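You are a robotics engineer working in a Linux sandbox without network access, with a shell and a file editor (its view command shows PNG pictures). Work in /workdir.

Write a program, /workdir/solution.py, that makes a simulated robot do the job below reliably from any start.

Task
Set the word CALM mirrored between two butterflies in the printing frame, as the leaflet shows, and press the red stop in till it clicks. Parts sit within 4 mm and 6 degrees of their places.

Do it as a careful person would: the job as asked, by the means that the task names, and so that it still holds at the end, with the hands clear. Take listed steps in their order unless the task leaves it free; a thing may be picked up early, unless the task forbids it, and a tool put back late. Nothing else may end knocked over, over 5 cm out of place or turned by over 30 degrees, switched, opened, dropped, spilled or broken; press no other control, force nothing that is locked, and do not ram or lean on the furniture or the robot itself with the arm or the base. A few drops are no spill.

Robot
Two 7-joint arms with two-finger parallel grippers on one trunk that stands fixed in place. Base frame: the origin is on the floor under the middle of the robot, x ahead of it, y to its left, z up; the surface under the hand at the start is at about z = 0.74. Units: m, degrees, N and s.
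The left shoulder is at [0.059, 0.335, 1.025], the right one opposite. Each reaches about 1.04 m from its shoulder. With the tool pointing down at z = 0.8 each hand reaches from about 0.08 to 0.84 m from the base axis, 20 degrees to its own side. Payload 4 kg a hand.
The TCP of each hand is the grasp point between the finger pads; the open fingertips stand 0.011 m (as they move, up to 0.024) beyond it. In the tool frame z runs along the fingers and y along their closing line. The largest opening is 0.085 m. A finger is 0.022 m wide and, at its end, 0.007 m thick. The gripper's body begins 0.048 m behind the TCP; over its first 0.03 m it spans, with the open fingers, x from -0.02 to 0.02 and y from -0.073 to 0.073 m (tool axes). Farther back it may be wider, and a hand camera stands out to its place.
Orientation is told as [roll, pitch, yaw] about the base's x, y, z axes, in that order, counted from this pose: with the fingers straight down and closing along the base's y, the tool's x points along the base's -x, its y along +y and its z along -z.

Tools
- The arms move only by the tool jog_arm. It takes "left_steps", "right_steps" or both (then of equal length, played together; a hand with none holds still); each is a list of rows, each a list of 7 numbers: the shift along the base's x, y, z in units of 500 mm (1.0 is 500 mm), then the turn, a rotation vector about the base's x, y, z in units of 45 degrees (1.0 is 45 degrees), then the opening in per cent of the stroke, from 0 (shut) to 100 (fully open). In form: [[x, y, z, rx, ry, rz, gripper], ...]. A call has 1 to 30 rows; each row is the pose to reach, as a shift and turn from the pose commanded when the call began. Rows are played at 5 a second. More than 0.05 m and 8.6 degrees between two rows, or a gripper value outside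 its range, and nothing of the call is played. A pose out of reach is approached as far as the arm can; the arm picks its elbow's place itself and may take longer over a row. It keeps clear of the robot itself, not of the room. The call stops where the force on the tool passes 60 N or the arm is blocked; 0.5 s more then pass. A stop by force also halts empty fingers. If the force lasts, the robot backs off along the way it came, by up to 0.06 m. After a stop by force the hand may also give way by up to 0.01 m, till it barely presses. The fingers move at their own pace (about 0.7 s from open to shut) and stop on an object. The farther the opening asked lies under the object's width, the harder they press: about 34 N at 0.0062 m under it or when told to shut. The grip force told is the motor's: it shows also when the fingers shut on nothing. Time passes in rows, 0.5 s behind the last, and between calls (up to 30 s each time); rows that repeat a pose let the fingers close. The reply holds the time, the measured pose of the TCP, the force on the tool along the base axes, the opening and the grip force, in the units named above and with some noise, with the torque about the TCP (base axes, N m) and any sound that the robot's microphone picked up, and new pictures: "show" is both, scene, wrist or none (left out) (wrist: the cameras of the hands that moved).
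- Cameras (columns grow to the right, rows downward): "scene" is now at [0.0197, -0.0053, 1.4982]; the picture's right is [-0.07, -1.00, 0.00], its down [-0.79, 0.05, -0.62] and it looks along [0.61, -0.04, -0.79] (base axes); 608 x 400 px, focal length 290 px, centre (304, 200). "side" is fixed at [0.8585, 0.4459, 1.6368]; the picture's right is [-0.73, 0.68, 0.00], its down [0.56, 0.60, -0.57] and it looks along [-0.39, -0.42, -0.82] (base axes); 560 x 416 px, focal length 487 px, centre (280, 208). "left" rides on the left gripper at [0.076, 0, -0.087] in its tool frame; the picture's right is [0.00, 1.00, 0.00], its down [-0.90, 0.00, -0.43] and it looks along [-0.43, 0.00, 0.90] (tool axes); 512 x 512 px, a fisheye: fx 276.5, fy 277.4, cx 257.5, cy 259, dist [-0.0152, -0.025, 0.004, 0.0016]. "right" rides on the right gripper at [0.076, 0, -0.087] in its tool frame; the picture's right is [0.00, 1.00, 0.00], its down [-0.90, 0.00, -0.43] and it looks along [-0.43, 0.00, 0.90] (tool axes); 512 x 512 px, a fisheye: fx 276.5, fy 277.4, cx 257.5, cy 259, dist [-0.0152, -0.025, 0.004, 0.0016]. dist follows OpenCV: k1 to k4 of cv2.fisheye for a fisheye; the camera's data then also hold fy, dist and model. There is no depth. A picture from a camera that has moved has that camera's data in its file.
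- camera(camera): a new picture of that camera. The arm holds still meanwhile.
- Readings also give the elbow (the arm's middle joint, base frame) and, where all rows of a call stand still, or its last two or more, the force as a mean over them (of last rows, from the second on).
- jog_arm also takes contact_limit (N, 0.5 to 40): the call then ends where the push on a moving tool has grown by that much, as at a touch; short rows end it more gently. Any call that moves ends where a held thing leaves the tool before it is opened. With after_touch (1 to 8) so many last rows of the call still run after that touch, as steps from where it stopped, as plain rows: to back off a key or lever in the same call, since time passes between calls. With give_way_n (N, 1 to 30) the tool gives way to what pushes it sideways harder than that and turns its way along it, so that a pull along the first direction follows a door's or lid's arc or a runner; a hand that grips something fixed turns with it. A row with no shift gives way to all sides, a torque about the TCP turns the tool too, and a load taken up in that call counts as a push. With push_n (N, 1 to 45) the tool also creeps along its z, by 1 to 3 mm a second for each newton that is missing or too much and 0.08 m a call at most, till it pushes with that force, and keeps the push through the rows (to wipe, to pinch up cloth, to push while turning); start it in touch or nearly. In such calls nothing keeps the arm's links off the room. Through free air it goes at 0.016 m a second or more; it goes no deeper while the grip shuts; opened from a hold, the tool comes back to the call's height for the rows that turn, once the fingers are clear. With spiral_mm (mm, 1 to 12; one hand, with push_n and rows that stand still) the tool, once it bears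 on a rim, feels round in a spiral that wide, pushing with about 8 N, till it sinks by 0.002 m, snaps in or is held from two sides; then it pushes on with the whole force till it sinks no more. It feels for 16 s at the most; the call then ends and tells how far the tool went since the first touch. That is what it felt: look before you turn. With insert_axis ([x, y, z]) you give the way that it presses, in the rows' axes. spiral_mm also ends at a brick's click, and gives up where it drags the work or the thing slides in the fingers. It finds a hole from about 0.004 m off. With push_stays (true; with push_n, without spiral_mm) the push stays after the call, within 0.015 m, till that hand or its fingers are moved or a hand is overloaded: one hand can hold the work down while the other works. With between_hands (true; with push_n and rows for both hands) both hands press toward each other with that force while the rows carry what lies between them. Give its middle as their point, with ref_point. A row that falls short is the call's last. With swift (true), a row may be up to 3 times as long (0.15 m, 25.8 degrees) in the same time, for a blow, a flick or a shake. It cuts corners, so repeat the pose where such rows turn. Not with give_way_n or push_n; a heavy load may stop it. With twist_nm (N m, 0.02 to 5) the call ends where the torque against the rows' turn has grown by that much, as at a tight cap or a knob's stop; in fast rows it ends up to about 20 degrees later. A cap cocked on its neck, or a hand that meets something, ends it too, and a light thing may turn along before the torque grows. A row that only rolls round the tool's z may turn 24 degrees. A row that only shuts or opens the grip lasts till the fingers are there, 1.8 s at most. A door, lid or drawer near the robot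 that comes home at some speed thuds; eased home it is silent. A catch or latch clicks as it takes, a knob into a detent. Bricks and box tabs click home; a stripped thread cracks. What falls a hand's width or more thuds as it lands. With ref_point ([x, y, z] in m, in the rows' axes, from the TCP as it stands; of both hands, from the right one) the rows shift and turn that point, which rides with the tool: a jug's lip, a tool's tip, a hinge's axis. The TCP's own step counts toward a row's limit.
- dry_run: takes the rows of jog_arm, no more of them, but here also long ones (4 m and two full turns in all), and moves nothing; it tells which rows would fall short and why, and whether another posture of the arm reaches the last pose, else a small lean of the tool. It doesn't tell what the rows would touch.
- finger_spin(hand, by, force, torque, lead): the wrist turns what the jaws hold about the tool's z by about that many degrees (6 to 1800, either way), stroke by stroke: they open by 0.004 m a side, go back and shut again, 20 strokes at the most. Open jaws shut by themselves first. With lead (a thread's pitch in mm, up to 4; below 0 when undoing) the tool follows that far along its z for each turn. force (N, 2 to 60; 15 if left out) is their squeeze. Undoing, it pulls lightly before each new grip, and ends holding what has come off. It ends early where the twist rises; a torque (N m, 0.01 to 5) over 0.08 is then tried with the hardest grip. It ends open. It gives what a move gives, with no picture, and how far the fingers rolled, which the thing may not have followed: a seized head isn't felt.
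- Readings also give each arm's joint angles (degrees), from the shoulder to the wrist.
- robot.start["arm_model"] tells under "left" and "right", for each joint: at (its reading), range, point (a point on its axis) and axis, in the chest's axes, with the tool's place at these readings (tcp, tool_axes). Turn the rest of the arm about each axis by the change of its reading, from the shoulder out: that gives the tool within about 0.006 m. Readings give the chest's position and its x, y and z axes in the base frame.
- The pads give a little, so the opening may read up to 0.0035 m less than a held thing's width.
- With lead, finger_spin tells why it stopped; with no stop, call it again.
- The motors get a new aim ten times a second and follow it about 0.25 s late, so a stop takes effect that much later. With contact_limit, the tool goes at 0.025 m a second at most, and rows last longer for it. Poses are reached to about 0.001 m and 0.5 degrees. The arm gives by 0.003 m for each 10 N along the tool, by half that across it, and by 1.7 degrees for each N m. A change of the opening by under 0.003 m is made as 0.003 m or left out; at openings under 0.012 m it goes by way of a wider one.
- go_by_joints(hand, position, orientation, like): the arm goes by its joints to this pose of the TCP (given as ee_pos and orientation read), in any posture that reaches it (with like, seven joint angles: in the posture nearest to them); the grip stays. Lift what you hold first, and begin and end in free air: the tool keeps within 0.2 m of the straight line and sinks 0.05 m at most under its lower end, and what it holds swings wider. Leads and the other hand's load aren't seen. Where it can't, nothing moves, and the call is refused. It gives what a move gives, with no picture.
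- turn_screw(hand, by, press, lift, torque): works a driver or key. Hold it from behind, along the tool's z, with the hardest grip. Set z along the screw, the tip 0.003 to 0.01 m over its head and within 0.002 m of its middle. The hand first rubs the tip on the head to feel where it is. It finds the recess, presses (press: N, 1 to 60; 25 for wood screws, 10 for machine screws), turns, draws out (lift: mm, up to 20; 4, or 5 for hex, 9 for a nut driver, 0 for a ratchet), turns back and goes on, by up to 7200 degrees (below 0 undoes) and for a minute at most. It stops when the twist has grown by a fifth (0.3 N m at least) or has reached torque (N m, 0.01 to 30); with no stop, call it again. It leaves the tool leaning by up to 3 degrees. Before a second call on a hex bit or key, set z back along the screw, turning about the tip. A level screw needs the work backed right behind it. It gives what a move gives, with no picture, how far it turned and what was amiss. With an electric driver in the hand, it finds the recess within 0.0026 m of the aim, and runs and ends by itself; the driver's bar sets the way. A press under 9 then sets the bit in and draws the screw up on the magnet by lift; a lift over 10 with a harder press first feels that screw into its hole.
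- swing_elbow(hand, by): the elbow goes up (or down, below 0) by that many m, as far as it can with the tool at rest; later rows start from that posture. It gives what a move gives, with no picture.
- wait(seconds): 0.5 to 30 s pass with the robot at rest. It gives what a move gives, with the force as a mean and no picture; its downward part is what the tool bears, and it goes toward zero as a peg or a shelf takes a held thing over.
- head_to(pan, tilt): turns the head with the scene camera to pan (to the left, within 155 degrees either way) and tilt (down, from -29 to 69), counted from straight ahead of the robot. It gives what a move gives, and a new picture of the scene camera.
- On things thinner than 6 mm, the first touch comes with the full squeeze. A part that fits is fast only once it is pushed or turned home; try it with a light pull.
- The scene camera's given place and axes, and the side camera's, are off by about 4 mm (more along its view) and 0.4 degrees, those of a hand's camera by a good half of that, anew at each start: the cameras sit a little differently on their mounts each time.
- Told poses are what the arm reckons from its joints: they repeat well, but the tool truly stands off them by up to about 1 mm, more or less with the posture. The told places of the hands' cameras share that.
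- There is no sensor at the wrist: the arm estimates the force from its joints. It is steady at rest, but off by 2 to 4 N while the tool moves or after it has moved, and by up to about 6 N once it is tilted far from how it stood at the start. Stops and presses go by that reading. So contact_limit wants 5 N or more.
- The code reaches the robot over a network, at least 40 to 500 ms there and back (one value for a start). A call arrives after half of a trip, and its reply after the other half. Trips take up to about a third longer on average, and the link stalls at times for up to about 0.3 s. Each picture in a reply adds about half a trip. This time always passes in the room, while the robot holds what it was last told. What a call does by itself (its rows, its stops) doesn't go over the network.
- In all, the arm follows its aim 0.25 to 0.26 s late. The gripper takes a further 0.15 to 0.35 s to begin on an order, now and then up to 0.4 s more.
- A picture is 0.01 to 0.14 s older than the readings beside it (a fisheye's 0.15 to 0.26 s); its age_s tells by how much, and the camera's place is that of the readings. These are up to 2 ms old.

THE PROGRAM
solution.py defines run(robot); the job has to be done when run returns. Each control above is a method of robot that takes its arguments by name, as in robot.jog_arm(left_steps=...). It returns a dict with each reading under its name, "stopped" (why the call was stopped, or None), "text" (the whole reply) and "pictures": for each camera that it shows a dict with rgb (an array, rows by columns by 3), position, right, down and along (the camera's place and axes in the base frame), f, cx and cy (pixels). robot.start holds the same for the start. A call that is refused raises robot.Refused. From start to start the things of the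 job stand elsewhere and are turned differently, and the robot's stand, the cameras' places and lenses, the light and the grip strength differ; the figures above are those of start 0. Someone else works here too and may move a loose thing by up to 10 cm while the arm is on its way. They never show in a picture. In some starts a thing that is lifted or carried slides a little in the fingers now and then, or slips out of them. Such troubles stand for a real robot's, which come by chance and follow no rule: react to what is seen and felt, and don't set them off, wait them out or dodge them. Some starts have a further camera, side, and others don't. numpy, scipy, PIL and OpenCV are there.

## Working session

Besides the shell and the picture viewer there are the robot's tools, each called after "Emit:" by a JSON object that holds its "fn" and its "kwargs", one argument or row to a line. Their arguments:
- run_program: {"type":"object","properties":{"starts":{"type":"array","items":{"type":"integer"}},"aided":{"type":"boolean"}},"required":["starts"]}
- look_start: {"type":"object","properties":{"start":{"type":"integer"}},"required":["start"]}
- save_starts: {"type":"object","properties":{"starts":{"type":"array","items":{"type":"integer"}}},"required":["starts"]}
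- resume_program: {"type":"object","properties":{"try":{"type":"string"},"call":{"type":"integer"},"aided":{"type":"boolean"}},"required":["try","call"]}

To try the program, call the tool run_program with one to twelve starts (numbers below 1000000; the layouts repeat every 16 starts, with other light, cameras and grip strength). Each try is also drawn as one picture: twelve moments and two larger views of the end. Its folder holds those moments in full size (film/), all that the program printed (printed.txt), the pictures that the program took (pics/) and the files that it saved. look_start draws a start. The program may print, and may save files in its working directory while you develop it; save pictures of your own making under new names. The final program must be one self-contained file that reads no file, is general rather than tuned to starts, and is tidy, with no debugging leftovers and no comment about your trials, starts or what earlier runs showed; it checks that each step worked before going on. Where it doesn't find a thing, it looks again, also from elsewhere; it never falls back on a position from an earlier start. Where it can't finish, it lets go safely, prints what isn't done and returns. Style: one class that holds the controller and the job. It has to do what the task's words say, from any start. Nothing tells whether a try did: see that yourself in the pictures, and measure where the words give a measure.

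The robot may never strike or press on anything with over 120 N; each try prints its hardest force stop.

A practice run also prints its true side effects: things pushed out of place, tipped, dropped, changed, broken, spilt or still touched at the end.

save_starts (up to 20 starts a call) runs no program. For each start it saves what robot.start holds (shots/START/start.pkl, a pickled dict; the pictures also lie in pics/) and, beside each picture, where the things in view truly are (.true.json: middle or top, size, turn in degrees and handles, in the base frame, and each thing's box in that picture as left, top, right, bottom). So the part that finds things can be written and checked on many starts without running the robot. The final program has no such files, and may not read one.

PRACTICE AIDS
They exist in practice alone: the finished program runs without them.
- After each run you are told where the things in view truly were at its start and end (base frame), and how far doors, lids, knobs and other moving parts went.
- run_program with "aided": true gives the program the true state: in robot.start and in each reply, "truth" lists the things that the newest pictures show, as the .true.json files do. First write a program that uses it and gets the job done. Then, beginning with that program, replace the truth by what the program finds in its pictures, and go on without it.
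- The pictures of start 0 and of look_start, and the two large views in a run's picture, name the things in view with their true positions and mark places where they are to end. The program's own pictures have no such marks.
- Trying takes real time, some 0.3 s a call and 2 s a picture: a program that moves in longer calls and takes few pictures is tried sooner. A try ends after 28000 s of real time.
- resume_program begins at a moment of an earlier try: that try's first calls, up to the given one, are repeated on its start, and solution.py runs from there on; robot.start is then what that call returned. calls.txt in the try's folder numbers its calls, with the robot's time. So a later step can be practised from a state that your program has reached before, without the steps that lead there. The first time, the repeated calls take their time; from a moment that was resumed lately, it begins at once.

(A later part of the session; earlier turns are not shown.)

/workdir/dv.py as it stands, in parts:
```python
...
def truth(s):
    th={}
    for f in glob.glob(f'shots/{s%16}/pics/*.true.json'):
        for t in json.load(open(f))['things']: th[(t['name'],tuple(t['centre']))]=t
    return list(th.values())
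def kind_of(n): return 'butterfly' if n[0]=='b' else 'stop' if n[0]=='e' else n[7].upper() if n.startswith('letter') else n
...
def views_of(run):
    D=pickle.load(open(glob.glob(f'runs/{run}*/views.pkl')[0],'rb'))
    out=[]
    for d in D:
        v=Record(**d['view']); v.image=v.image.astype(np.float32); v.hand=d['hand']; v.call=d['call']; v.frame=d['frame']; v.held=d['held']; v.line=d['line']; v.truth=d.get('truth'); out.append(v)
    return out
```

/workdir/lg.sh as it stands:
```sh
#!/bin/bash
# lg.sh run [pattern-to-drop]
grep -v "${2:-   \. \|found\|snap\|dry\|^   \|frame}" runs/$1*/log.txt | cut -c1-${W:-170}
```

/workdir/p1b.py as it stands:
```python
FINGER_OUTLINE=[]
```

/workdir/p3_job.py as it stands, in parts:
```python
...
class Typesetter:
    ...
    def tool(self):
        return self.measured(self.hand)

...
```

Emit:
{"fn": "run_program", "kwargs": {
  "starts": [0,12,15,4],
  "aided": true
}}

```text
start 0: the program ran to its end; ended at 1512 s after 604 calls; force stops 0; side effects: none; picture: runs/018_start0/film.png
truly, at the start (base frame, m): printing frame middle [0.607, -0.094, 0.75], turned 155.0 degrees; butterfly ornament middle [0.694, 0.245, 0.757], turned -172.0 degrees; letter m block middle [0.507, 0.182, 0.758], turned 4.0 degrees; letter l block middle [0.556, -0.239, 0.758], turned -32.0 degrees; letter a block middle [0.551, 0.386, 0.757], turned 3.0 degrees; letter c block middle [0.485, -0.283, 0.758], turned -1.0 degrees; butterfly ornament middle [0.602, -0.432, 0.758], turned -114.0 degrees; end stop middle [0.531, -0.431, 0.754], turned 57.0 degrees; sorts board middle [0.589, -0.339, 0.743], turned -93.0 degrees; type board middle [0.581, 0.267, 0.743], turned -96.0 degrees; letter e block middle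 [0.633, 0.281, 0.758], turned -101.0 degrees; letter p block middle [0.642, -0.368, 0.758], turned -89.0 degrees; wood type leaflet middle [0.876, -0.065, 0.873], turned -87.0 degrees
truly, at the end (base frame, m): printing frame middle [0.608, -0.094, 0.75], turned 155.0 degrees; butterfly ornament middle [0.554, -0.069, 0.762], turned 155.0 degrees; letter m block middle [0.648, -0.113, 0.762], turned 155.0 degrees; letter l block middle [0.625, -0.102, 0.762], turned 155.0 degrees; letter a block middle [0.603, -0.092, 0.762], turned 155.0 degrees; letter c block middle [0.581, -0.081, 0.762], turned 155.0 degrees; butterfly ornament middle [0.678, -0.127, 0.762], turned 155.0 degrees; end stop middle [0.53, -0.057, 0.761], turned -25.0 degrees; sorts board middle [0.589, -0.339, 0.743], turned -93.0 degrees; type board middle [0.581, 0.267, 0.743], turned -96.0 degrees; letter p block middle [0.642, -0.368, 0.758], turned -89.0 degrees; letter e block middle [0.633, 0.281, 0.758], turned -101.0 degrees
Trying again: the stop doesn't click this way up.
Trying again: no hand can take the stop.
Trying again: the stop wasn't found.
Trying again: no hand can take the stop.
Trying again: no hand can take the stop.
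Trying again: the stop wasn't found.
Trying again: the stop wasn't found.
Trying again: the stop wasn't found.
Not done: the stop couldn't be set. Still to be set: stop.
time [1511.9, 604] cpu 299

start 12: the program ran to its end; ended at 594 s after 326 calls; force stops 0; side effects: none; picture: runs/018_start12/film.png
truly, at the start (base frame, m): printing frame middle [0.615, -0.192, 0.75], turned -143.0 degrees; butterfly ornament middle [0.678, 0.221, 0.758], turned 92.0 degrees; letter m block middle [0.63, 0.097, 0.758], turned -176.0 degrees; letter l block middle [0.676, -0.367, 0.758], turned 141.0 degrees; letter a block middle [0.614, 0.041, 0.758], turned -5.0 degrees; letter c block middle [0.527, -0.499, 0.752], turned 173.0 degrees; butterfly ornament middle [0.544, -0.392, 0.755], turned -161.0 degrees; end stop middle [0.625, -0.566, 0.752], turned -107.0 degrees; sorts board middle [0.664, -0.446, 0.743], turned -92.0 degrees; letter p block middle [0.718, -0.472, 0.758], turned -88.0 degrees; type board middle [0.63, 0.134, 0.743], turned -90.0 degrees; letter e block middle [0.681, 0.154, 0.758], turned -95.0 degrees
truly, at the end (base frame, m): printing frame middle [0.616, -0.191, 0.75], turned -143.0 degrees; butterfly ornament middle [0.569, -0.227, 0.762], turned -143.0 degrees; letter m block middle [0.652, -0.165, 0.762], turned -143.0 degrees; letter l block middle [0.631, -0.18, 0.762], turned -143.0 degrees; letter a block middle [0.613, -0.194, 0.762], turned -143.0 degrees; letter c block middle [0.592, -0.209, 0.762], turned -143.0 degrees; butterfly ornament middle [0.678, -0.145, 0.762], turned -143.0 degrees; end stop middle [0.547, -0.243, 0.762], turned 37.0 degrees; sorts board middle [0.664, -0.446, 0.743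], turned -92.0 degrees; type board middle [0.63, 0.134, 0.743], turned -90.0 degrees; letter p block middle [0.718, -0.472, 0.758], turned -88.0 degrees; letter e block middle [0.681, 0.154, 0.758], turned -95.0 degrees
Trying again: the C slipped out of the fingers.
Trying again: the stop slipped out of the fingers.
The line is set and the stop has clicked.
time [593.9, 326] cpu 54

start 15: the program ran to its end; ended at 595 s after 278 calls; force stops 0; side effects: none; picture: runs/018_start15/film.png
truly, at the start (base frame, m): printing frame middle [0.708, -0.005, 0.75], turned -12.0 degrees; butterfly ornament middle [0.653, 0.241, 0.758], turned -37.0 degrees; letter m block middle [0.747, 0.337, 0.758], turned 67.0 degrees; letter l block middle [0.625, -0.205, 0.758], turned -133.0 degrees; letter a block middle [0.749, 0.216, 0.758], turned -97.0 degrees; letter c block middle [0.776, -0.217, 0.758], turned -40.0 degrees; butterfly ornament middle [0.574, -0.326, 0.758], turned -156.0 degrees; end stop middle [0.577, -0.403, 0.748], turned -19.0 degrees; sorts board middle [0.693, -0.301, 0.743], turned -105.0 degrees; letter p block middle [0.74, -0.339, 0.758], turned -101.0 degrees; type board middle [0.666, 0.288, 0.743], turned -108.0 degrees
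truly, at the end (base frame, m): printing frame middle [0.708, -0.005, 0.75], turned -12.0 degrees; butterfly ornament middle [0.632, 0.011, 0.762], turned -12.0 degrees; letter m block middle [0.664, 0.004, 0.762], turned -12.0 degrees; letter l block middle [0.689, -0.001, 0.762], turned -12.0 degrees; letter a block middle [0.712, -0.006, 0.762], turned -12.0 degrees; letter c block middle [0.737, -0.011, 0.762], turned -12.0 degrees; butterfly ornament middle [0.765, -0.017, 0.762], turned -12.0 degrees; end stop middle [0.792, -0.023, 0.762], turned 168.0 degrees; type board middle [0.666, 0.288, 0.743], turned -108.0 degrees; sorts board middle [0.693, -0.301, 0.743], turned -105.0 degrees; letter e block middle [0.72, 0.292, 0.758], turned -113.0 degrees; letter p block middle [0.74, -0.339, 0.758], turned -101.0 degrees
Trying again: the stop slipped out of the fingers.
The line is set and the stop has clicked.
time [594.5, 278] cpu 44

start 4: the program ran to its end; ended at 567 s after 277 calls; force stops 0; side effects: none; picture: runs/018_start4/film.png
truly, at the start (base frame, m): printing frame middle [0.636, 0.018, 0.75], turned -171.0 degrees; butterfly ornament middle [0.796, 0.197, 0.756], turned -97.0 degrees; letter m block middle [0.657, 0.4, 0.758], turned -139.0 degrees; letter l block middle [0.732, -0.37, 0.758], turned -59.0 degrees; letter a block middle [0.58, 0.319, 0.756], turned -100.0 degrees; letter c block middle [0.573, -0.221, 0.755], turned 126.0 degrees; butterfly ornament middle [0.678, -0.379, 0.758], turned 91.0 degrees; end stop middle [0.623, -0.347, 0.754], turned -121.0 degrees; sorts board middle [0.692, -0.272, 0.743], turned -92.0 degrees; letter p block middle [0.746, -0.299, 0.758], turned -88.0 degrees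; type board middle [0.695, 0.296, 0.743], turned -100.0 degrees; letter e block middle [0.748, 0.307, 0.758], turned -105.0 degrees
truly, at the end (base frame, m): printing frame middle [0.637, 0.018, 0.75], turned -171.0 degrees; butterfly ornament middle [0.713, 0.03, 0.762], turned -171.0 degrees; letter m block middle [0.681, 0.025, 0.762], turned -171.0 degrees; letter l block middle [0.656, 0.021, 0.762], turned -171.0 degrees; letter a block middle [0.632, 0.018, 0.762], turned -171.0 degrees; letter c block middle [0.607, 0.014, 0.762], turned -171.0 degrees; butterfly ornament middle [0.579, 0.009, 0.762], turned -171.0 degrees; end stop middle [0.552, 0.005, 0.762], turned 9.0 degrees; type board middle [0.695, 0.296, 0.743], turned -100.0 degrees; sorts board middle [0.692, -0.272, 0.743], turned -92.0 degrees; letter p block middle [0.746, -0.299, 0.758], turned -88.0 degrees; letter e block middle [0.748, 0.307, 0.758], turned -105.0 degrees
The line is set and the stop has clicked.
time [566.7, 277] cpu 37
```

```bash
cd /workdir; W=200 ./lg.sh 018_start0 "   \. \|snap\|dry\|^   \|frame" | awk '/===== stop/{c++} c>=2' | head -60; for s in 12 15; do echo; echo "--- $s"; ./lg.sh 018_start$s "found\|snap\|dry\|^   \|frame" | grep -B9 -A3 "TROUBLE"; done
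```

```text
[223 454s] ===== stop 454.100
[227 462s]   found ['stop 0.77* [400.07   6.06 751.34] yaw 149.8 tilt 0']
[227 462s] inspected stop 0.77* [400.07   6.06 751.34] yaw 149.8 tilt 0 0.740 0.084
[228 462s] plan right True 0.000 0.048 grip [0. 1. 0.] [ 0.  0. -1.] [ 5.    0.   24.02] [ 0.53 -0.06  0.76] [0. 0. 1.]
[233 473s] last look stop 0.78* [400.45   5.58 751.92] yaw 150.3 tilt 0 [ 0.37 -0.48  0.58]
[236 479s] gripped [0.35 0.   0.55] 30.000
[241 486s] held True 0.688 [ 0.08 -0.16  0.07] [-0.  0.  0.]
[241 486s] held False 0.719 [ 0.47 -0.16 -0.57] [-0.    0.52  0.  ]
[243 490s] above [ 3.1   0.87 14.54] lowest 0
[244 492s] entry [ 0.29 -0.67 12.34]
[245 495s] lowered False [-0.27  0.06  2.74]
[247 498s] seated False [ 2.05 -0.13  0.04]
[251 504s] sits 6 stop 0.76* [530.52 -58.5  762.03] yaw 154.9 tilt 0 [ 2.16 -0.05  0.23] [ 0.   -0.06 -0.  ]
[255 517s] press 10 [ 0.16  0.01 -0.79] False
[256 519s] press 16 [ 0.16  0.01 -0.79] False
[257 521s] press 22 [ 0.16  0.01 -0.79] False
[258 523s] press 30 [ 0.06  0.11 -0.89] False
[259 526s] TROUBLE the stop doesn't click this way up
[261 529s] ===== stop 529.000
[265 539s]   found ['stop 0.73* [530.45 -57.64 761.53] yaw 154.7 tilt 1']
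[265 539s] inspected stop 0.73* [530.45 -57.64 761.53] yaw 154.7 tilt 0 0.750 0.925
[265 539s] TROUBLE no hand can take the stop
[267 544s] ===== stop 544.500
[271 553s]   found ['butterfly 0.74* [553.99 -68.6  759.47] yaw 155.6 tilt 7', 'stop 0.68* [530.4  -57.64 761.42] yaw 155.4 tilt 2']
[278 571s]   found ['stop 0.69* [533.86 -59.34 766.26] yaw -27.3 tilt 108']
[278 571s]   found ['stop 0.69* [533.85 -59.34 766.25] yaw -27.3 tilt 108']
[278 571s]   found ['stop 0.51 [525.6  -61.07 759.23] yaw 154.6 tilt 15']
[282 586s]   found ['butterfly 0.81* [554.61 -69.6  760.03] yaw 155.0 tilt 1', 'stop 0.66* [530.25 -57.61 761.61] yaw 154.9 tilt 1']
[291 605s]   found ['P 0.79* [ 642.52 -368.88  756.58] yaw -89.3 tilt 1']
[291 605s]   found ['L 0.19 [ 485.04 -548.43  759.59] yaw 71.2 tilt 94', 'A 0.17 [ 482.66 -548.32  755.92] yaw 62.0 tilt 19']
[291 605s]   found ['L 0.28 [ 663.56 -466.63  752.25] yaw 89.0 tilt 18', 'A 0.23 [ 660.13 -448.73  758.08] yaw -103.9 tilt 112']
[291 605s]   found ['L 0.38 [ 708.68 -161.32  756.5 ] yaw -23.6 tilt 173', 'butterfly 0.38 [ 709.35 -158.11  760.6 ] yaw -113.3 tilt 86']
[291 605s]   found ['P 0.23 [ 462.14 -334.62  754.02] yaw -169.1 tilt 94', 'L 0.23 [ 466.27 -314.6   755.58] yaw 29.1 tilt 93']
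[291 605s]   found ['butterfly 0.40 [ 491.99 -444.89  755.68] yaw -2.5 tilt 85', 'A 0.35 [ 486.19 -432.35  761.22] yaw 82.6 tilt 98']
[302 640s]   found ['E 0.76* [632.47 281.44 755.85] yaw -101.3 tilt 1']
[302 640s]   found ['C 0.39 [355.47 169.82 752.6 ] yaw 175.8 tilt 56', 'P 0.36 [354.82 167.87 755.21] yaw 84.7 tilt 29']
[302 640s]   found ['L 0.47 [777.8  -27.89 756.52] yaw -12.3 tilt 30', 'E 0.45 [787.87  -5.03 756.68] yaw 161.8 tilt 80']
[302 640s]   found ['P 0.28 [463.22 299.57 758.78] yaw 173.1 tilt 169', 'E 0.27 [465.09 299.32 758.04] yaw -6.9 tilt 169']
[302 640s]   found ['A 0.37 [638.57  19.92 758.7 ] yaw -101.5 tilt 84', 'L 0.33 [641.68  21.37 754.13] yaw -12.9 tilt 79']
[302 640s]   found ['L 0.47 [784.97  20.54 754.25] yaw -0.8 tilt 8', 'A 0.43 [786.46  22.91 752.78] yaw 1.4 tilt 152']
[313 669s]   found ['P 0.81* [ 641.54 -368.28  756.79] yaw -90.4 tilt 2']
[313 669s]   found ['E 0.47 [ 794.83 -191.18  755.66] yaw -171.6 tilt 172', 'L 0.47 [ 796.96 -192.36  748.91] yaw 177.7 tilt 11']
[313 669s]   found ['E 0.39 [ 862.62 -286.89  754.64] yaw 122.2 tilt 99', 'L 0.39 [ 862.7  -287.32  754.05] yaw -70.2 tilt 101']
[313 669s]   found ['butterfly 0.36 [ 908.55 -297.08  759.8 ] yaw -8.6 tilt 94', 'C 0.35 [ 904.76 -296.22  758.34] yaw 171.7 tilt 93']
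[313 669s]   found ['butterfly 0.56 [ 792.28 -112.73  753.64] yaw -81.9 tilt 80', 'L 0.56 [ 792.54 -135.72  752.63] yaw -168.9 tilt 21']
[313 669s]   found ['L 0.25 [ 652.92 -220.54  751.  ] yaw -165.9 tilt 91', 'E 0.24 [ 654.45 -220.99  754.49] yaw 83.4 tilt 168']
[313 669s]   found ['butterfly 0.29 [ 482.62 -366.06  758.98] yaw -97.9 tilt 115', 'A 0.28 [ 479.61 -370.86  749.73] yaw 151.9 tilt 30']
[324 702s]   found ['E 0.72* [632.69 281.55 756.94] yaw -101.4 tilt 0']
[324 702s]   found ['P 0.28 [593.55 388.32 759.54] yaw 84.0 tilt 95', 'E 0.26 [596.61 390.39 755.38] yaw -38.1 tilt 91']
[324 702s]   found ['P 0.38 [322.66 173.67 755.79] yaw 12.8 tilt 90', 'butterfly 0.33 [319.67 174.96 757.37] yaw 3.8 tilt 92']
[324 702s]   found ['L 0.47 [629.76  17.32 750.04] yaw 66.0 tilt 27', 'P 0.27 [641.06  30.8  754.24] yaw 139.4 tilt 82']
[324 702s]   found ['M 0.53 [786.89 -95.17 761.26] yaw 78.9 tilt 72', 'butterfly 0.52 [787.06 -96.89 761.11] yaw 78.6 tilt 72']
[324 702s]   found ['C 0.15 [411.17 165.3  764.5 ] yaw 92.9 tilt 82', 'E 0.15 [413.9  166.45 755.12] yaw -27.5 tilt 86']
[333 727s]   found ['P 0.81* [ 641.78 -368.18  756.73] yaw -89.2 tilt 1']
[333 727s]   found ['L 0.48 [ 796.96 -193.06  748.86] yaw 177.8 tilt 11', 'P 0.42 [ 791.82 -195.31  759.98] yaw -120.7 tilt 80']
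[333 727s]   found ['E 0.40 [ 868.58 -286.63  750.36] yaw 92.4 tilt 11', 'butterfly 0.39 [ 866.85 -288.24  757.31] yaw 79.8 tilt 83']
[333 727s]   found ['L 0.58 [ 797.51 -139.    749.75] yaw 177.8 tilt 21', 'C 0.46 [ 787.56 -113.84  761.  ] yaw -106.4 tilt 83']
[333 727s]   found ['L 0.49 [ 790.28 -121.57  749.68] yaw 28.3 tilt 20', 'butterfly 0.43 [791.33 -91.86 749.56] yaw -80.0 tilt 14']
[333 727s]   found ['A 0.38 [789.71 -52.83 756.54] yaw -165.5 tilt 154', 'butterfly 0.36 [787.05 -59.09 761.5 ] yaw -84.5 tilt 156']
[337 745s]   found ['L 0.60* [ 809.83 -133.96  760.68] yaw 97.5 tilt 93', 'A 0.46 [ 818.59 -146.43  749.01] yaw 179.3 tilt 172']

--- 12
[179 340s] plan right True 0.000 0.048 grip [0. 1. 0.] [ 0.  0. -1.] [ 1.    0.   25.52] [ 0.59 -0.21  0.76] [-0.  0.  1.]
[180 343s]    . r 6  [484.5  32.6 835.3] [ -0.2   0.1 -60.4] F [-0.1  0.3 -2.4] gap 48.4 q [78 22 59 63]  
[182 345s]    . r 6  [441.2   8.1 821. ] [ -0.2   0.1 -60.5] F [ 0.7  1.3 -0.3] gap 48.4 q [90 23 51 60]  
[183 345s] last look C 0.82* [440.23   9.35 751.02] yaw -60.3 tilt 0 [-0.35  0.13  0.79]
[184 347s]    . r 7 {'contact_limit': 7} [440.7   8.3 788.7] [ -0.2   0.1 -60.4] F [ 1.1 -0.5 -0.5] gap 48.4 q [92 24 47 58]  
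[185 349s]    . r 5 {'contact_limit': 7} [440.8   8.1 775.7] [ -0.2   0.1 -60.4] F [ 0.2  0.5 -0.8] gap 48.4 q [92 25 45 58]  
[186 351s]    . r 2  [440.9   8.1 776. ] [ -0.2   0.1 -60.4] F [ 0.3  0.5 -0.7] gap 30.0 q [92 25 45 58]  
[186 351s] gripped [ 0.38  0.   -0.54] 30.000
[187 352s]    . r 6  [440.8   8.7 816.4] [ -0.1   0.1 -60.5] F [ 0.3  0.7 -3.5] gap 0.0 q [90 23 50 59] stopped in row 6 (right hand): the held thing left the tool; the c
[187 352s] TROUBLE the C slipped out of the fingers
[188 354s]    . r 2  [440.7   8.7 816.2] [ -0.2   0.1 -60.5] F [ 0.3  0.6 -3.3] gap 12.0 q [90 23 50 59]  
[189 356s]    . r 5  [441.7   8.9 851.9] [ -0.1   0.1 -60.5] F [ 0.8  0.3 -2.5] gap 12.0 q [88 22 55 60]  
[189 356s] ===== C 355.600
--
[280 511s]    . r 2  [ 631.9 -559.2  777.5] [  -6.2  -17.9 -113.3] F [-0.8  0.1 -0.9] gap 30.0 q [53 22 74 71]  
[280 511s] gripped [-0.   -0.    0.09] 30.000
[281 513s]    . r 6  [ 631.7 -559.1  818.2] [  -6.2  -17.8 -113.2] F [-0.1  1.5 -0.8] gap 30.0 q [51 21 78 72]  
[282 517s]    . r 19  [450.8 -11.8 805.1] [ -0.6  59.7 -60.5] F [ 0.2  3.  -1.7] gap 30.0 q [ 86  -9  53 114]  
[283 517s] held True 0.747 [-0.17  0.   -1.62] [ 0.  0. -0.]
[283 517s] held False 0.849 [-2.23 -0.08  1.7 ] [ 0.   -3.97 -0.  ]
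[283 517s] spot 0.055
[284 519s]    . r 6 {'contact_limit': 7} [451.  -11.2 776.2] [ -0.6  59.7 -60.5] F [-0.9  2.8 -3.2] gap 30.0 q [ 85  -8  52 116]  
[285 520s]    . r 19 {'contact_limit': 5} [450.9 -11.1 776.3] [ -0.6  59.7 -60.5] F [-0.7  3.1 -3.2] gap 0.0 q [ 85  -8  52 116] stopped in row 1 (right hand): the held t
[285 520s] TROUBLE the stop slipped out of the fingers
[286 521s]    . r 2  [450.9 -11.1 776.3] [ -0.6  59.7 -60.5] F [-0.7  3.1 -3.2] gap 12.0 q [ 85  -8  52 116]  
[287 523s]    . r 4  [460.  -26.2 801.3] [ -0.5  59.7 -60.5] F [-1.   2.4 -4.1] gap 12.0 q [ 85  -8  55 115]  
[287 523s] ===== stop 522.600

--- 15
[201 411s]    . r 15  [ 560.5 -450.3  833.2] [  0.    0.  160.5] F [0.8 0.9 1.3] gap 48.5 q [ 90 -14  51   6]  
[203 414s]    . r 6  [ 576.8 -403.9  817.8] [  0.2  -0.1 160.5] F [1.3 1.6 1.7] gap 48.5 q [ 89 -15  50   1]  
[204 414s] last look stop 0.83* [ 577.62 -403.4   748.97] yaw 128.8 tilt 90 [ 1.45 -0.16  1.43]
[205 417s]    . r 7 {'contact_limit': 7} [ 578.  -403.8  786.1] [  0.2  -0.1 160. ] F [-0.4  1.5  1.2] gap 48.5 q [ 90 -16  46   1]  
[206 418s]    . r 4 {'contact_limit': 7} [ 577.9 -403.7  775. ] [  0.2  -0.1 160. ] F [-0.4  1.6  0.7] gap 48.5 q [ 90 -16  45   1]  
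[207 420s]    . r 2  [ 577.9 -403.6  775.4] [  0.2   0.  160. ] F [-0.4  1.6  0.9] gap 30.0 q [ 90 -16  45   1]  
[207 420s] gripped [-0.33 -0.    0.91] 30.000
[208 422s]    . r 6  [ 578.  -402.9  815.4] [  0.2   0.  160. ] F [0.9 1.2 1. ] gap 30.0 q [ 89 -15  50   0]  
[209 426s]    . r 20  [ 511.1 -255.1  823.6] [   0.2   -0.1 -114.4] F [1.2 1.3 0.8] gap 0.0 q [102   5  42  52] stopped in row 12 (right hand): the held thing left the to
[209 426s] TROUBLE the stop slipped out of the fingers
[210 427s]    . r 2  [ 511.  -254.9  823.8] [   0.2   -0.1 -114.3] F [1.  0.6 0.4] gap 12.0 q [102   5  42  52]  
[211 429s]    . r 5  [ 511.1 -254.9  858.6] [   0.2   -0.1 -114.3] F [1.3 0.7 0.3] gap 12.0 q [100   4  48  52]  
[211 429s] ===== stop 429.200
```

```bash
cd /workdir && for s in 12 15 4; do echo "--- $s"; W=190 ./lg.sh 018_start$s "   \. \|snap\|dry\|^   \|frame\|found\|above\|entry\|lowered\|slid\|seated" | awk '/===== stop/{c++} c>=1'; done; grep -h "inspected" runs/018_start{12,4}/log.txt | head -30
```

```text
--- 12
[268 490s] ===== stop 490.500
[272 499s] inspected stop 0.82* [ 625.31 -565.59  750.65] yaw 77.8 tilt 79 0.740 0.413
[273 499s] plan right False 2.511 0.048 grip [-0. -1. -0.] [ 0.87  0.   -0.5 ] [-23.83   0.    13.76] [0.44 0.01 0.75] [0. 0. 1.]
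[277 506s] last look stop 0.85* [ 625.35 -565.55  751.44] yaw 89.8 tilt 78 [0.03 0.04 0.78]
[280 511s] gripped [-0.   -0.    0.09] 30.000
[283 517s] held True 0.747 [-0.17  0.   -1.62] [ 0.  0. -0.]
[283 517s] held False 0.849 [-2.23 -0.08  1.7 ] [ 0.   -3.97 -0.  ]
[283 517s] spot 0.055
[285 520s] TROUBLE the stop slipped out of the fingers
[287 523s] ===== stop 522.600
[291 531s] inspected stop 0.75* [440.04  25.79 750.77] yaw 157.8 tilt 0 0.739 0.097
[292 531s] plan right True 0.000 0.048 grip [0. 1. 0.] [ 0.  0. -1.] [ 5.    0.   24.02] [ 0.55 -0.24  0.76] [-0.  0.  1.]
[297 540s] last look stop 0.78* [440.71  25.61 752.1 ] yaw 157.9 tilt 0 [ 0.66 -0.17  1.34]
[300 545s] gripped [0.34 0.   0.16] 30.000
[305 552s] held True 0.642 [ 0.08 -0.11  0.22] [-0.  0.  0.]
[305 552s] held False 0.818 [ 1.93  0.01 -2.53] [-0.   -3.36  0.  ]
[315 566s] sits 6 stop 0.61* [ 547.26 -243.08  762.07] yaw -143.2 tilt 0 [2.23 0.13 0.27] [-0.   -0.03 -0.03]
[319 578s] press 10 [0.34 0.34 0.42] False
[320 580s] press 16 [-0.16  0.54 -0.48] True
[325 590s] sits 0 butterfly 0.85* [ 677.78 -144.71  760.11] yaw -143.2 tilt 0 [-0.69  0.18 -0.03] [-0.03 -0.04 -0.1 ]
[325 590s] sits 1 M 0.80* [ 651.98 -164.56  759.98] yaw -143.1 tilt 0 [-0.65  0.55 -0.12] [-0.09  0.28 -0.  ]
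[325 590s] sits 2 L 0.79* [ 631.14 -179.93  759.89] yaw -143.2 tilt 0 [-0.25  0.32 -0.21] [-0.02 -0.   -0.09]
[325 590s] sits 3 A 0.81* [ 612.52 -194.3   759.94] yaw -143.1 tilt 0 [-0.24  0.63 -0.15] [-0.07 -0.03  0.02]
[325 590s] sits 4 C 0.80* [ 591.94 -209.66  759.97] yaw -143.1 tilt 0 [-0.05  0.54 -0.12] [ 0.06 -0.1  -0.03]
[325 590s] sits 5 butterfly 0.85* [ 568.49 -227.03  760.05] yaw -143.1 tilt 0 [ 0.13  0.34 -0.04] [-0.04  0.09  0.01]
[325 590s] sits 6 stop 0.61* [ 546.55 -243.24  761.29] yaw -143.2 tilt 0 [ 2.41  0.13 -0.3 ] [-0.02 -0.18 -0.11]
--- 15
[195 396s] ===== stop 395.600
[199 405s] inspected stop 0.82* [ 576.17 -403.24  747.54] yaw 21.1 tilt 90 0.740 0.444
[200 405s] plan right False 11.667 0.048 grip [0. 1. 0.] [1. 0. 0.] [-25.52   0.    -0.  ] [ 0.4  -0.    0.75] [-1.  0.  0.]
[204 414s] last look stop 0.83* [ 577.62 -403.4   748.97] yaw 128.8 tilt 90 [ 1.45 -0.16  1.43]
[207 420s] gripped [-0.33 -0.    0.91] 30.000
[209 426s] TROUBLE the stop slipped out of the fingers
[211 429s] ===== stop 429.200
[219 452s] inspected stop 0.68* [ 522.29 -282.22  746.62] yaw -20.6 tilt 90 0.739 0.129
[220 452s] plan right False 5.885 0.048 grip [0. 1. 0.] [ 0.5   0.   -0.87] [-19.69   0.    18.1 ] [ 0.4  -0.    0.75] [0. 0. 1.]
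[224 464s] last look stop 0.86* [ 522.14 -281.53  748.78] yaw 125.4 tilt 90 [-0.15  0.69  2.15]
[227 470s] gripped [ 0.12 -0.    0.75] 30.000
[230 477s] held True 0.778 [-0.18  0.03 -0.4 ] [-0. -0.  0.]
[230 477s] held False 0.819 [-0.22  0.02 -0.39] [-0.   -1.54  0.  ]
[230 477s] spot 0.168
[232 484s] put down True [ 0.64 -0.18  0.14]
[234 488s] ===== stop 487.900
[239 501s] inspected stop 0.75* [399.72  -4.78 750.27] yaw 149.6 tilt 0 0.739 0.196
[240 501s] plan right True 2.449 0.048 grip [0. 1. 0.] [ 0.5   0.   -0.87] [-0.73  0.   24.37] [ 0.79 -0.02  0.76] [-0.  0.  1.]
[245 512s] last look stop 0.84* [400.84  -4.73 751.73] yaw 149.5 tilt 0 [1.12 0.05 1.45]
[248 519s] gripped [0.04 0.   0.1 ] 30.000
[254 531s] held True 0.570 [-0.13 -0.13  0.56] [ 0.  0. -0.]
[254 531s] held False 0.723 [-0.32 -0.16  0.88] [ 0.    3.97 -0.  ]
[264 548s] sits 6 stop 0.76* [792.13 -22.76 761.94] yaw -12.1 tilt 0 [2.63 0.19 0.39] [-0.03 -0.12 -0.01]
[269 567s] press 10 [ 0.47 -0.09 -0.19] False
[270 569s] press 16 [-0.03 -0.49 -1.29] True
[277 588s] sits 0 butterfly 0.83* [631.97  11.15 759.31] yaw -12.2 tilt 0 [-0.7   0.13  0.47] [-0.11  0.11 -0.03]
[277 588s] sits 1 M 0.84* [664.01   3.89 759.24] yaw -12.2 tilt 0 [-0.47 -0.21  0.58] [-0.07 -0.2  -0.08]
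[277 588s] sits 2 L 0.81* [689.45  -1.43 759.03] yaw -12.2 tilt 0 [-0.01 -0.08  0.4 ] [ 0.03 -0.1  -0.09]
[277 588s] sits 3 A 0.80* [712.57  -6.34 758.76] yaw -12.2 tilt 0 [ 0.13 -0.03  0.13] [-0.06 -0.22 -0.09]
[277 588s] sits 4 C 0.82* [737.69 -11.67 758.75] yaw -12.1 tilt 0 [0.3  0.04 0.12] [-0.05 -0.06 -0.02]
[277 588s] sits 5 butterfly 0.85* [766.32 -18.   758.66] yaw -12.2 tilt 0 [ 0.62 -0.14  0.03] [-0.   -0.05 -0.03]
[277 588s] sits 6 stop 0.85* [792.54 -23.32 760.  ] yaw -12.1 tilt 0 [ 2.38  0.17 -0.13] [ 0.01 -0.13  0.03]
--- 4
[218 440s] ===== stop 440.100
[223 452s] inspected stop 0.73* [ 621.77 -345.98  752.24] yaw 66.1 tilt 90 0.744 0.083
[224 452s] plan right False 2.665 0.048 grip [-0. -1. -0.] [ 0.87  0.   -0.5 ] [-23.83   0.    13.76] [0.4  0.02 0.75] [0. 0. 1.]
[228 461s] last look stop 0.77* [ 622.1  -345.7   753.38] yaw -10.3 tilt 90 [0.33 0.29 1.14]
[231 467s] gripped [0.08 0.   0.35] 30.100
[234 474s] held False 0.740 [ 0.17 -0.05  0.64] [ 0. -0. -0.]
[234 474s] held True 0.798 [ 2.42 -0.01 -2.94] [ 0.    3.63 -0.  ]
[234 474s] spot 0.132
[236 481s] put down True [-0.18 -0.48  4.28]
[238 484s] ===== stop 484.000
[242 492s] inspected stop 0.75* [399.    17.66 749.68] yaw 149.8 tilt 0 0.738 0.127
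[243 492s] plan right True 0.000 0.048 grip [0. 1. 0.] [ 0.  0. -1.] [ 5.    0.   24.02] [0.55 0.01 0.76] [-0.  0.  1.]
[248 503s] last look stop 0.65* [399.97  17.52 751.05] yaw 150.5 tilt 0 [ 0.97 -0.14  1.37]
[251 510s] gripped [-0.22  0.    1.23] 30.100
[256 517s] held True 0.713 [ 0.05 -0.02  0.02] [ 0.  0. -0.]
[256 517s] held False 0.744 [ 0.05 -0.02  0.07] [ 0.    1.01 -0.  ]
[266 535s] sits 6 stop 0.56* [551.     5.57 761.73] yaw -171.1 tilt 0 [ 2.69 -0.3   0.29] [ 0.04 -0.02  0.03]
[270 548s] press 10 [ 0.07 -0.18  0.28] False
[271 550s] press 16 [ 0.07 -0.38 -1.02] True
[276 562s] sits 0 butterfly 0.80* [712.88  30.01 758.03] yaw -171.1 tilt 0 [-1.6   0.59 -0.29] [-0.05  0.09  0.05]
[276 562s] sits 1 M 0.80* [680.46  25.11 758.18] yaw -171.1 tilt 0 [-1.4   0.46  0.13] [0.02 0.22 0.  ]
[276 562s] sits 2 L 0.80* [654.75  21.69 758.19] yaw -171.2 tilt 0 [-0.99 -0.13  0.19] [ 0.07 -0.06 -0.09]
[276 562s] sits 3 A 0.81* [631.54  18.02 758.29] yaw -171.0 tilt 0 [-0.99 -0.07  0.29] [0.07 0.03 0.1 ]
[276 562s] sits 4 C 0.80* [606.13  14.02 758.16] yaw -171.2 tilt 0 [-0.77 -0.04  0.16] [ 0.11 -0.01 -0.02]
[276 562s] sits 5 butterfly 0.87* [576.98   9.39 758.13] yaw -171.1 tilt 0 [-0.26  0.05  0.13] [ 0.02 -0.1  -0.01]
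[276 562s] sits 6 stop 0.72* [549.83   4.9  759.6 ] yaw -171.1 tilt 0 [2.26 0.3  0.1 ] [-0.01 -0.17  0.04]
[28 81s] inspected butterfly 0.88* [ 543.93 -392.48  753.82] yaw -161.1 tilt 12 0.740 0.369
[58 128s] inspected M 0.88* [630.13  97.26 755.48] yaw -176.5 tilt 0 0.745 0.030
[88 179s] inspected L 0.91* [ 676.05 -367.01  756.35] yaw 140.8 tilt 0 0.746 0.253
[117 228s] inspected A 0.88* [614.18  41.18 755.69] yaw -4.6 tilt 0 0.746 0.377
[159 305s] inspected C 0.78* [ 528.26 -499.04  751.56] yaw 81.4 tilt 90 0.740 0.379
[178 340s] inspected C 0.85* [440.57   9.22 750.23] yaw -60.4 tilt 0 0.740 0.068
[193 364s] inspected C 0.84* [440.02   8.91 749.97] yaw -61.0 tilt 0 0.740 0.068
[223 412s] inspected butterfly 0.87* [677.69 220.64 755.74] yaw 91.9 tilt 0 0.746 0.223
[242 448s] inspected butterfly 0.83* [439.72   8.96 749.26] yaw -0.8 tilt 0 0.739 0.077
[272 499s] inspected stop 0.82* [ 625.31 -565.59  750.65] yaw 77.8 tilt 79 0.740 0.413
[291 531s] inspected stop 0.75* [440.04  25.79 750.77] yaw 157.8 tilt 0 0.739 0.097
[25 74s] inspected butterfly 0.86* [795.33 197.41 754.22] yaw -97.1 tilt 20 0.739 0.409
[45 117s] inspected butterfly 0.87* [400.14  19.34 749.79] yaw 120.6 tilt 0 0.740 0.107
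[74 170s] inspected M 0.84* [657.07 400.63 755.84] yaw -139.1 tilt 0 0.746 0.323
[104 229s] inspected L 0.80* [ 730.29 -369.66  755.  ] yaw -59.4 tilt 0 0.745 0.371
[134 287s] inspected A 0.88* [580.21 319.1  754.33] yaw -100.4 tilt 20 0.740 0.334
[163 340s] inspected C 0.80* [ 572.28 -220.46  752.96] yaw 126.4 tilt 13 0.739 0.383
[193 395s] inspected butterfly 0.81* [ 677.81 -377.8   755.  ] yaw 91.0 tilt 0 0.745 0.397
[223 452s] inspected stop 0.73* [ 621.77 -345.98  752.24] yaw 66.1 tilt 90 0.744 0.083
[242 492s] inspected stop 0.75* [399.    17.66 749.68] yaw 149.8 tilt 0 0.738 0.127
```

```bash
cd /workdir && cat > an_held.py <<'EOF'
import sys
exec(open('dv.py').read())
for run in sys.argv[1:]:
    V=views_of(run); print(run)
    for i,v in enumerate(V):
        if v.held and v.truth:
            T=v.truth['things'] if isinstance(v.truth,dict) else v.truth
            p=v.tool@v.held['pose']
            c=[t for t in T if kind_of(t['name'])==v.held['kind'] and np.linalg.norm(np.array(t['centre'])-p[:3,3])<0.03]
            if not c: print(i,'none'); continue
            t=c[0]; d=(np.array(t['centre'])-p[:3,3])@v.tool[:3,:3]*1000
            print(' ',i,v.call,v.held['kind'],'true-believed (tool)',d.round(1),'tilt true',t['tilt'],'believed %.0f'%np.degrees(np.arccos(np.clip(p[2,2],-1,1))))
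EOF
python3 an_held.py 018_start0 018_start12 018_start15 018_start4; grep -h "held True\|held False" runs/018_start4/log.txt
```

```text
018_start0
  12 37 butterfly true-believed (tool) [-0.8  0.1 -1.7] tilt true 1 believed 0
  13 39 butterfly true-believed (tool) [-0.9 -0.5 -1.6] tilt true 1 believed 0
  19 71 M true-believed (tool) [ 0.4  0.4 -0.8] tilt true 0 believed 0
  20 73 M true-believed (tool) [ 1.2  0.8 -1. ] tilt true 0 believed 0
  26 100 L true-believed (tool) [-0.7 -1.1 -1.3] tilt true 1 believed 0
  27 102 L true-believed (tool) [-0.5 -1.2 -1.7] tilt true 1 believed 0
  33 131 A true-believed (tool) [ 0.5 -0.2  0.5] tilt true 0 believed 0
  39 159 C true-believed (tool) [-0.4 -0.5 -2. ] tilt true 1 believed 0
  40 161 C true-believed (tool) [-0.7 -0.1 -1.9] tilt true 1 believed 0
  46 189 butterfly true-believed (tool) [ 0.4  0.2 -2. ] tilt true 0 believed 0
  47 191 butterfly true-believed (tool) [ 0.2 -0.1 -2. ] tilt true 0 believed 0
  53 219 stop true-believed (tool) [0.5 0.  1.3] tilt true 178 believed 0
  58 239 stop true-believed (tool) [-0.6 -0.6 -0.2] tilt true 180 believed 0
  59 241 stop true-believed (tool) [-1.  -0.8  0.3] tilt true 180 believed 0
018_start12
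  12 39 butterfly true-believed (tool) [ 0.6  0.  -0.9] tilt true 1 believed 0
  13 41 butterfly true-believed (tool) [ 0.1 -0.5 -1.2] tilt true 1 believed 0
  19 71 M true-believed (tool) [-0.2 -0.6 -0.5] tilt true 1 believed 0
  20 73 M true-believed (tool) [-0.3 -0.3 -0.3] tilt true 1 believed 0
  26 99 L true-believed (tool) [-0.2 -0.3 -1.4] tilt true 0 believed 0
  27 101 L true-believed (tool) [ 0.1 -0.6 -1.5] tilt true 0 believed 0
  33 129 A true-believed (tool) [ 0.2 -0.7 -1.1] tilt true 0 believed 0
  34 131 A true-believed (tool) [-0.2  0.1 -1.2] tilt true 0 believed 0
  46 170 C true-believed (tool) [ 0.4  0.4 -0.6] tilt true 0 believed 0
  55 204 C true-believed (tool) [-0.3 -0.2  0.3] tilt true 0 believed 0
  56 206 C true-believed (tool) [-1.  -0.   0.2] tilt true 0 believed 0
  62 234 butterfly true-believed (tool) [-0.7  0.2 -2. ] tilt true 1 believed 0
  67 255 butterfly true-believed (tool) [-0.2  0.4 -0.9] tilt true 0 believed 0
  68 257 butterfly true-believed (tool) [-0.6 -0.2 -0.5] tilt true 0 believed 0
  74 283 stop true-believed (tool) [-2.4  0.2  2. ] tilt true 2 believed 0
  79 303 stop true-believed (tool) [-0.6 -0.1  0.1] tilt true 0 believed 0
  80 305 stop true-believed (tool) [-0.4  0.1  0.9] tilt true 0 believed 0
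018_start15
  12 36 butterfly true-believed (tool) [ 0.2 -0.5 -1.5] tilt true 1 believed 0
  13 38 butterfly true-believed (tool) [ 0.3 -0.3 -0.8] tilt true 1 believed 0
  19 65 M true-believed (tool) [ 0.2  0.5 -1.3] tilt true 0 believed 0
  25 92 L true-believed (tool) [-0.5  0.7 -0.9] tilt true 1 believed 0
  33 123 A true-believed (tool) [ 0.1  0.  -1.4] tilt true 0 believed 0
  34 125 A true-believed (tool) [-0.2 -0.3 -1.7] tilt true 0 believed 0
  40 153 C true-believed (tool) [-0.2 -0.4 -3.3] tilt true 0 believed 0
  41 155 C true-believed (tool) [ 0.2  0.2 -3.3] tilt true 0 believed 0
  47 182 butterfly true-believed (tool) [-0.5 -0.1 -0.5] tilt true 1 believed 0
  48 184 butterfly true-believed (tool) [-0.2  0.1 -0.5] tilt true 1 believed 0
  60 230 stop true-believed (tool) [-1.2 -0.5  0.2] tilt true 1 believed 0
  65 252 stop true-believed (tool) [-0.6 -0.1  0.1] tilt true 0 believed 0
  66 254 stop true-believed (tool) [-0.1  0.1  0.3] tilt true 0 believed 0
018_start4
  12 37 butterfly true-believed (tool) [ 1.7 -0.  -1.1] tilt true 1 believed 0
  17 56 butterfly true-believed (tool) [ 0.2  0.1 -1.9] tilt true 0 believed 0
  18 58 butterfly true-believed (tool) [ 0.4  1.1 -1.5] tilt true 0 believed 0
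  24 85 M true-believed (tool) [ 0.7  0.5 -2. ] tilt true 1 believed 0
  25 87 M true-believed (tool) [-0.   0.6 -1.4] tilt true 1 believed 0
  31 115 L true-believed (tool) [ 0.1  0.7 -2.3] tilt true 1 believed 0
  32 117 L true-believed (tool) [ 0.6  0.6 -2.2] tilt true 1 believed 0
  38 145 A true-believed (tool) [-0.2 -0.3 -0.8] tilt true 2 believed 0
  39 147 A true-believed (tool) [ 0.1 -1.1 -0.4] tilt true 2 believed 0
  45 175 C true-believed (tool) [ 0.9  0.7 -1.9] tilt true 1 believed 0
  46 177 C true-believed (tool) [ 0.9  0.3 -1.7] tilt true 1 believed 0
  52 205 butterfly true-believed (tool) [ 1.3  0.1 -2.3] tilt true 0 believed 0
  53 207 butterfly true-believed (tool) [ 1.  -0.1 -1.8] tilt true 0 believed 0
  59 234 stop true-believed (tool) [ 0.1  0.2 -0.7] tilt true 1 believed 0
  64 254 stop true-believed (tool) [ 0.2  0.6 -0.7] tilt true 0 believed 0
  65 256 stop true-believed (tool) [ 0.1  0.8 -0.1] tilt true 0 believed 0
[37 98s] held True 0.805 [-0.31 -0.06  0.94] [ 0.  0. -0.]
[37 98s] held False 0.799 [ 1.22 -0.08 -1.12] [ 0.    1.14 -0.  ]
[58 139s] held True 0.804 [-0.26  0.01 -0.14] [-0.  0.  0.]
[58 139s] held False 0.815 [-0.22  0.02 -0.  ] [-0.    0.86  0.  ]
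[87 194s] held True 0.800 [ 0.79  0.03 -0.91] [ 0. -0.  0.]
[87 194s] held False 0.796 [ 1.16  0.06 -1.45] [ 0.   -0.01  0.  ]
[117 253s] held True 0.818 [-0.02 -0.13 -1.24] [-0.  0.  0.]
[117 253s] held False 0.847 [-0.03 -0.15 -0.88] [-0.    1.51  0.  ]
[147 309s] held True 0.780 [0.   0.01 0.21] [ 0.  0. -0.]
[147 309s] held False 0.780 [0.13 0.02 0.05] [ 0.    0.17 -0.  ]
[177 364s] held True 0.735 [-0.01  0.05 -0.27] [ 0.  0. -0.]
[177 364s] held False 0.806 [-0.4   0.02  0.39] [-0.    2.08  0.  ]
[207 422s] held True 0.733 [-0.02  0.04 -0.17] [-0.    0.01  0.  ]
[207 422s] held False 0.809 [0.17 0.02 0.05] [0.   2.33 0.  ]
[234 474s] held False 0.740 [ 0.17 -0.05  0.64] [ 0. -0. -0.]
[234 474s] held True 0.798 [ 2.42 -0.01 -2.94] [ 0.    3.63 -0.  ]
[256 517s] held True 0.713 [ 0.05 -0.02  0.02] [ 0.  0. -0.]
[256 517s] held False 0.744 [ 0.05 -0.02  0.07] [ 0.    1.01 -0.  ]
```

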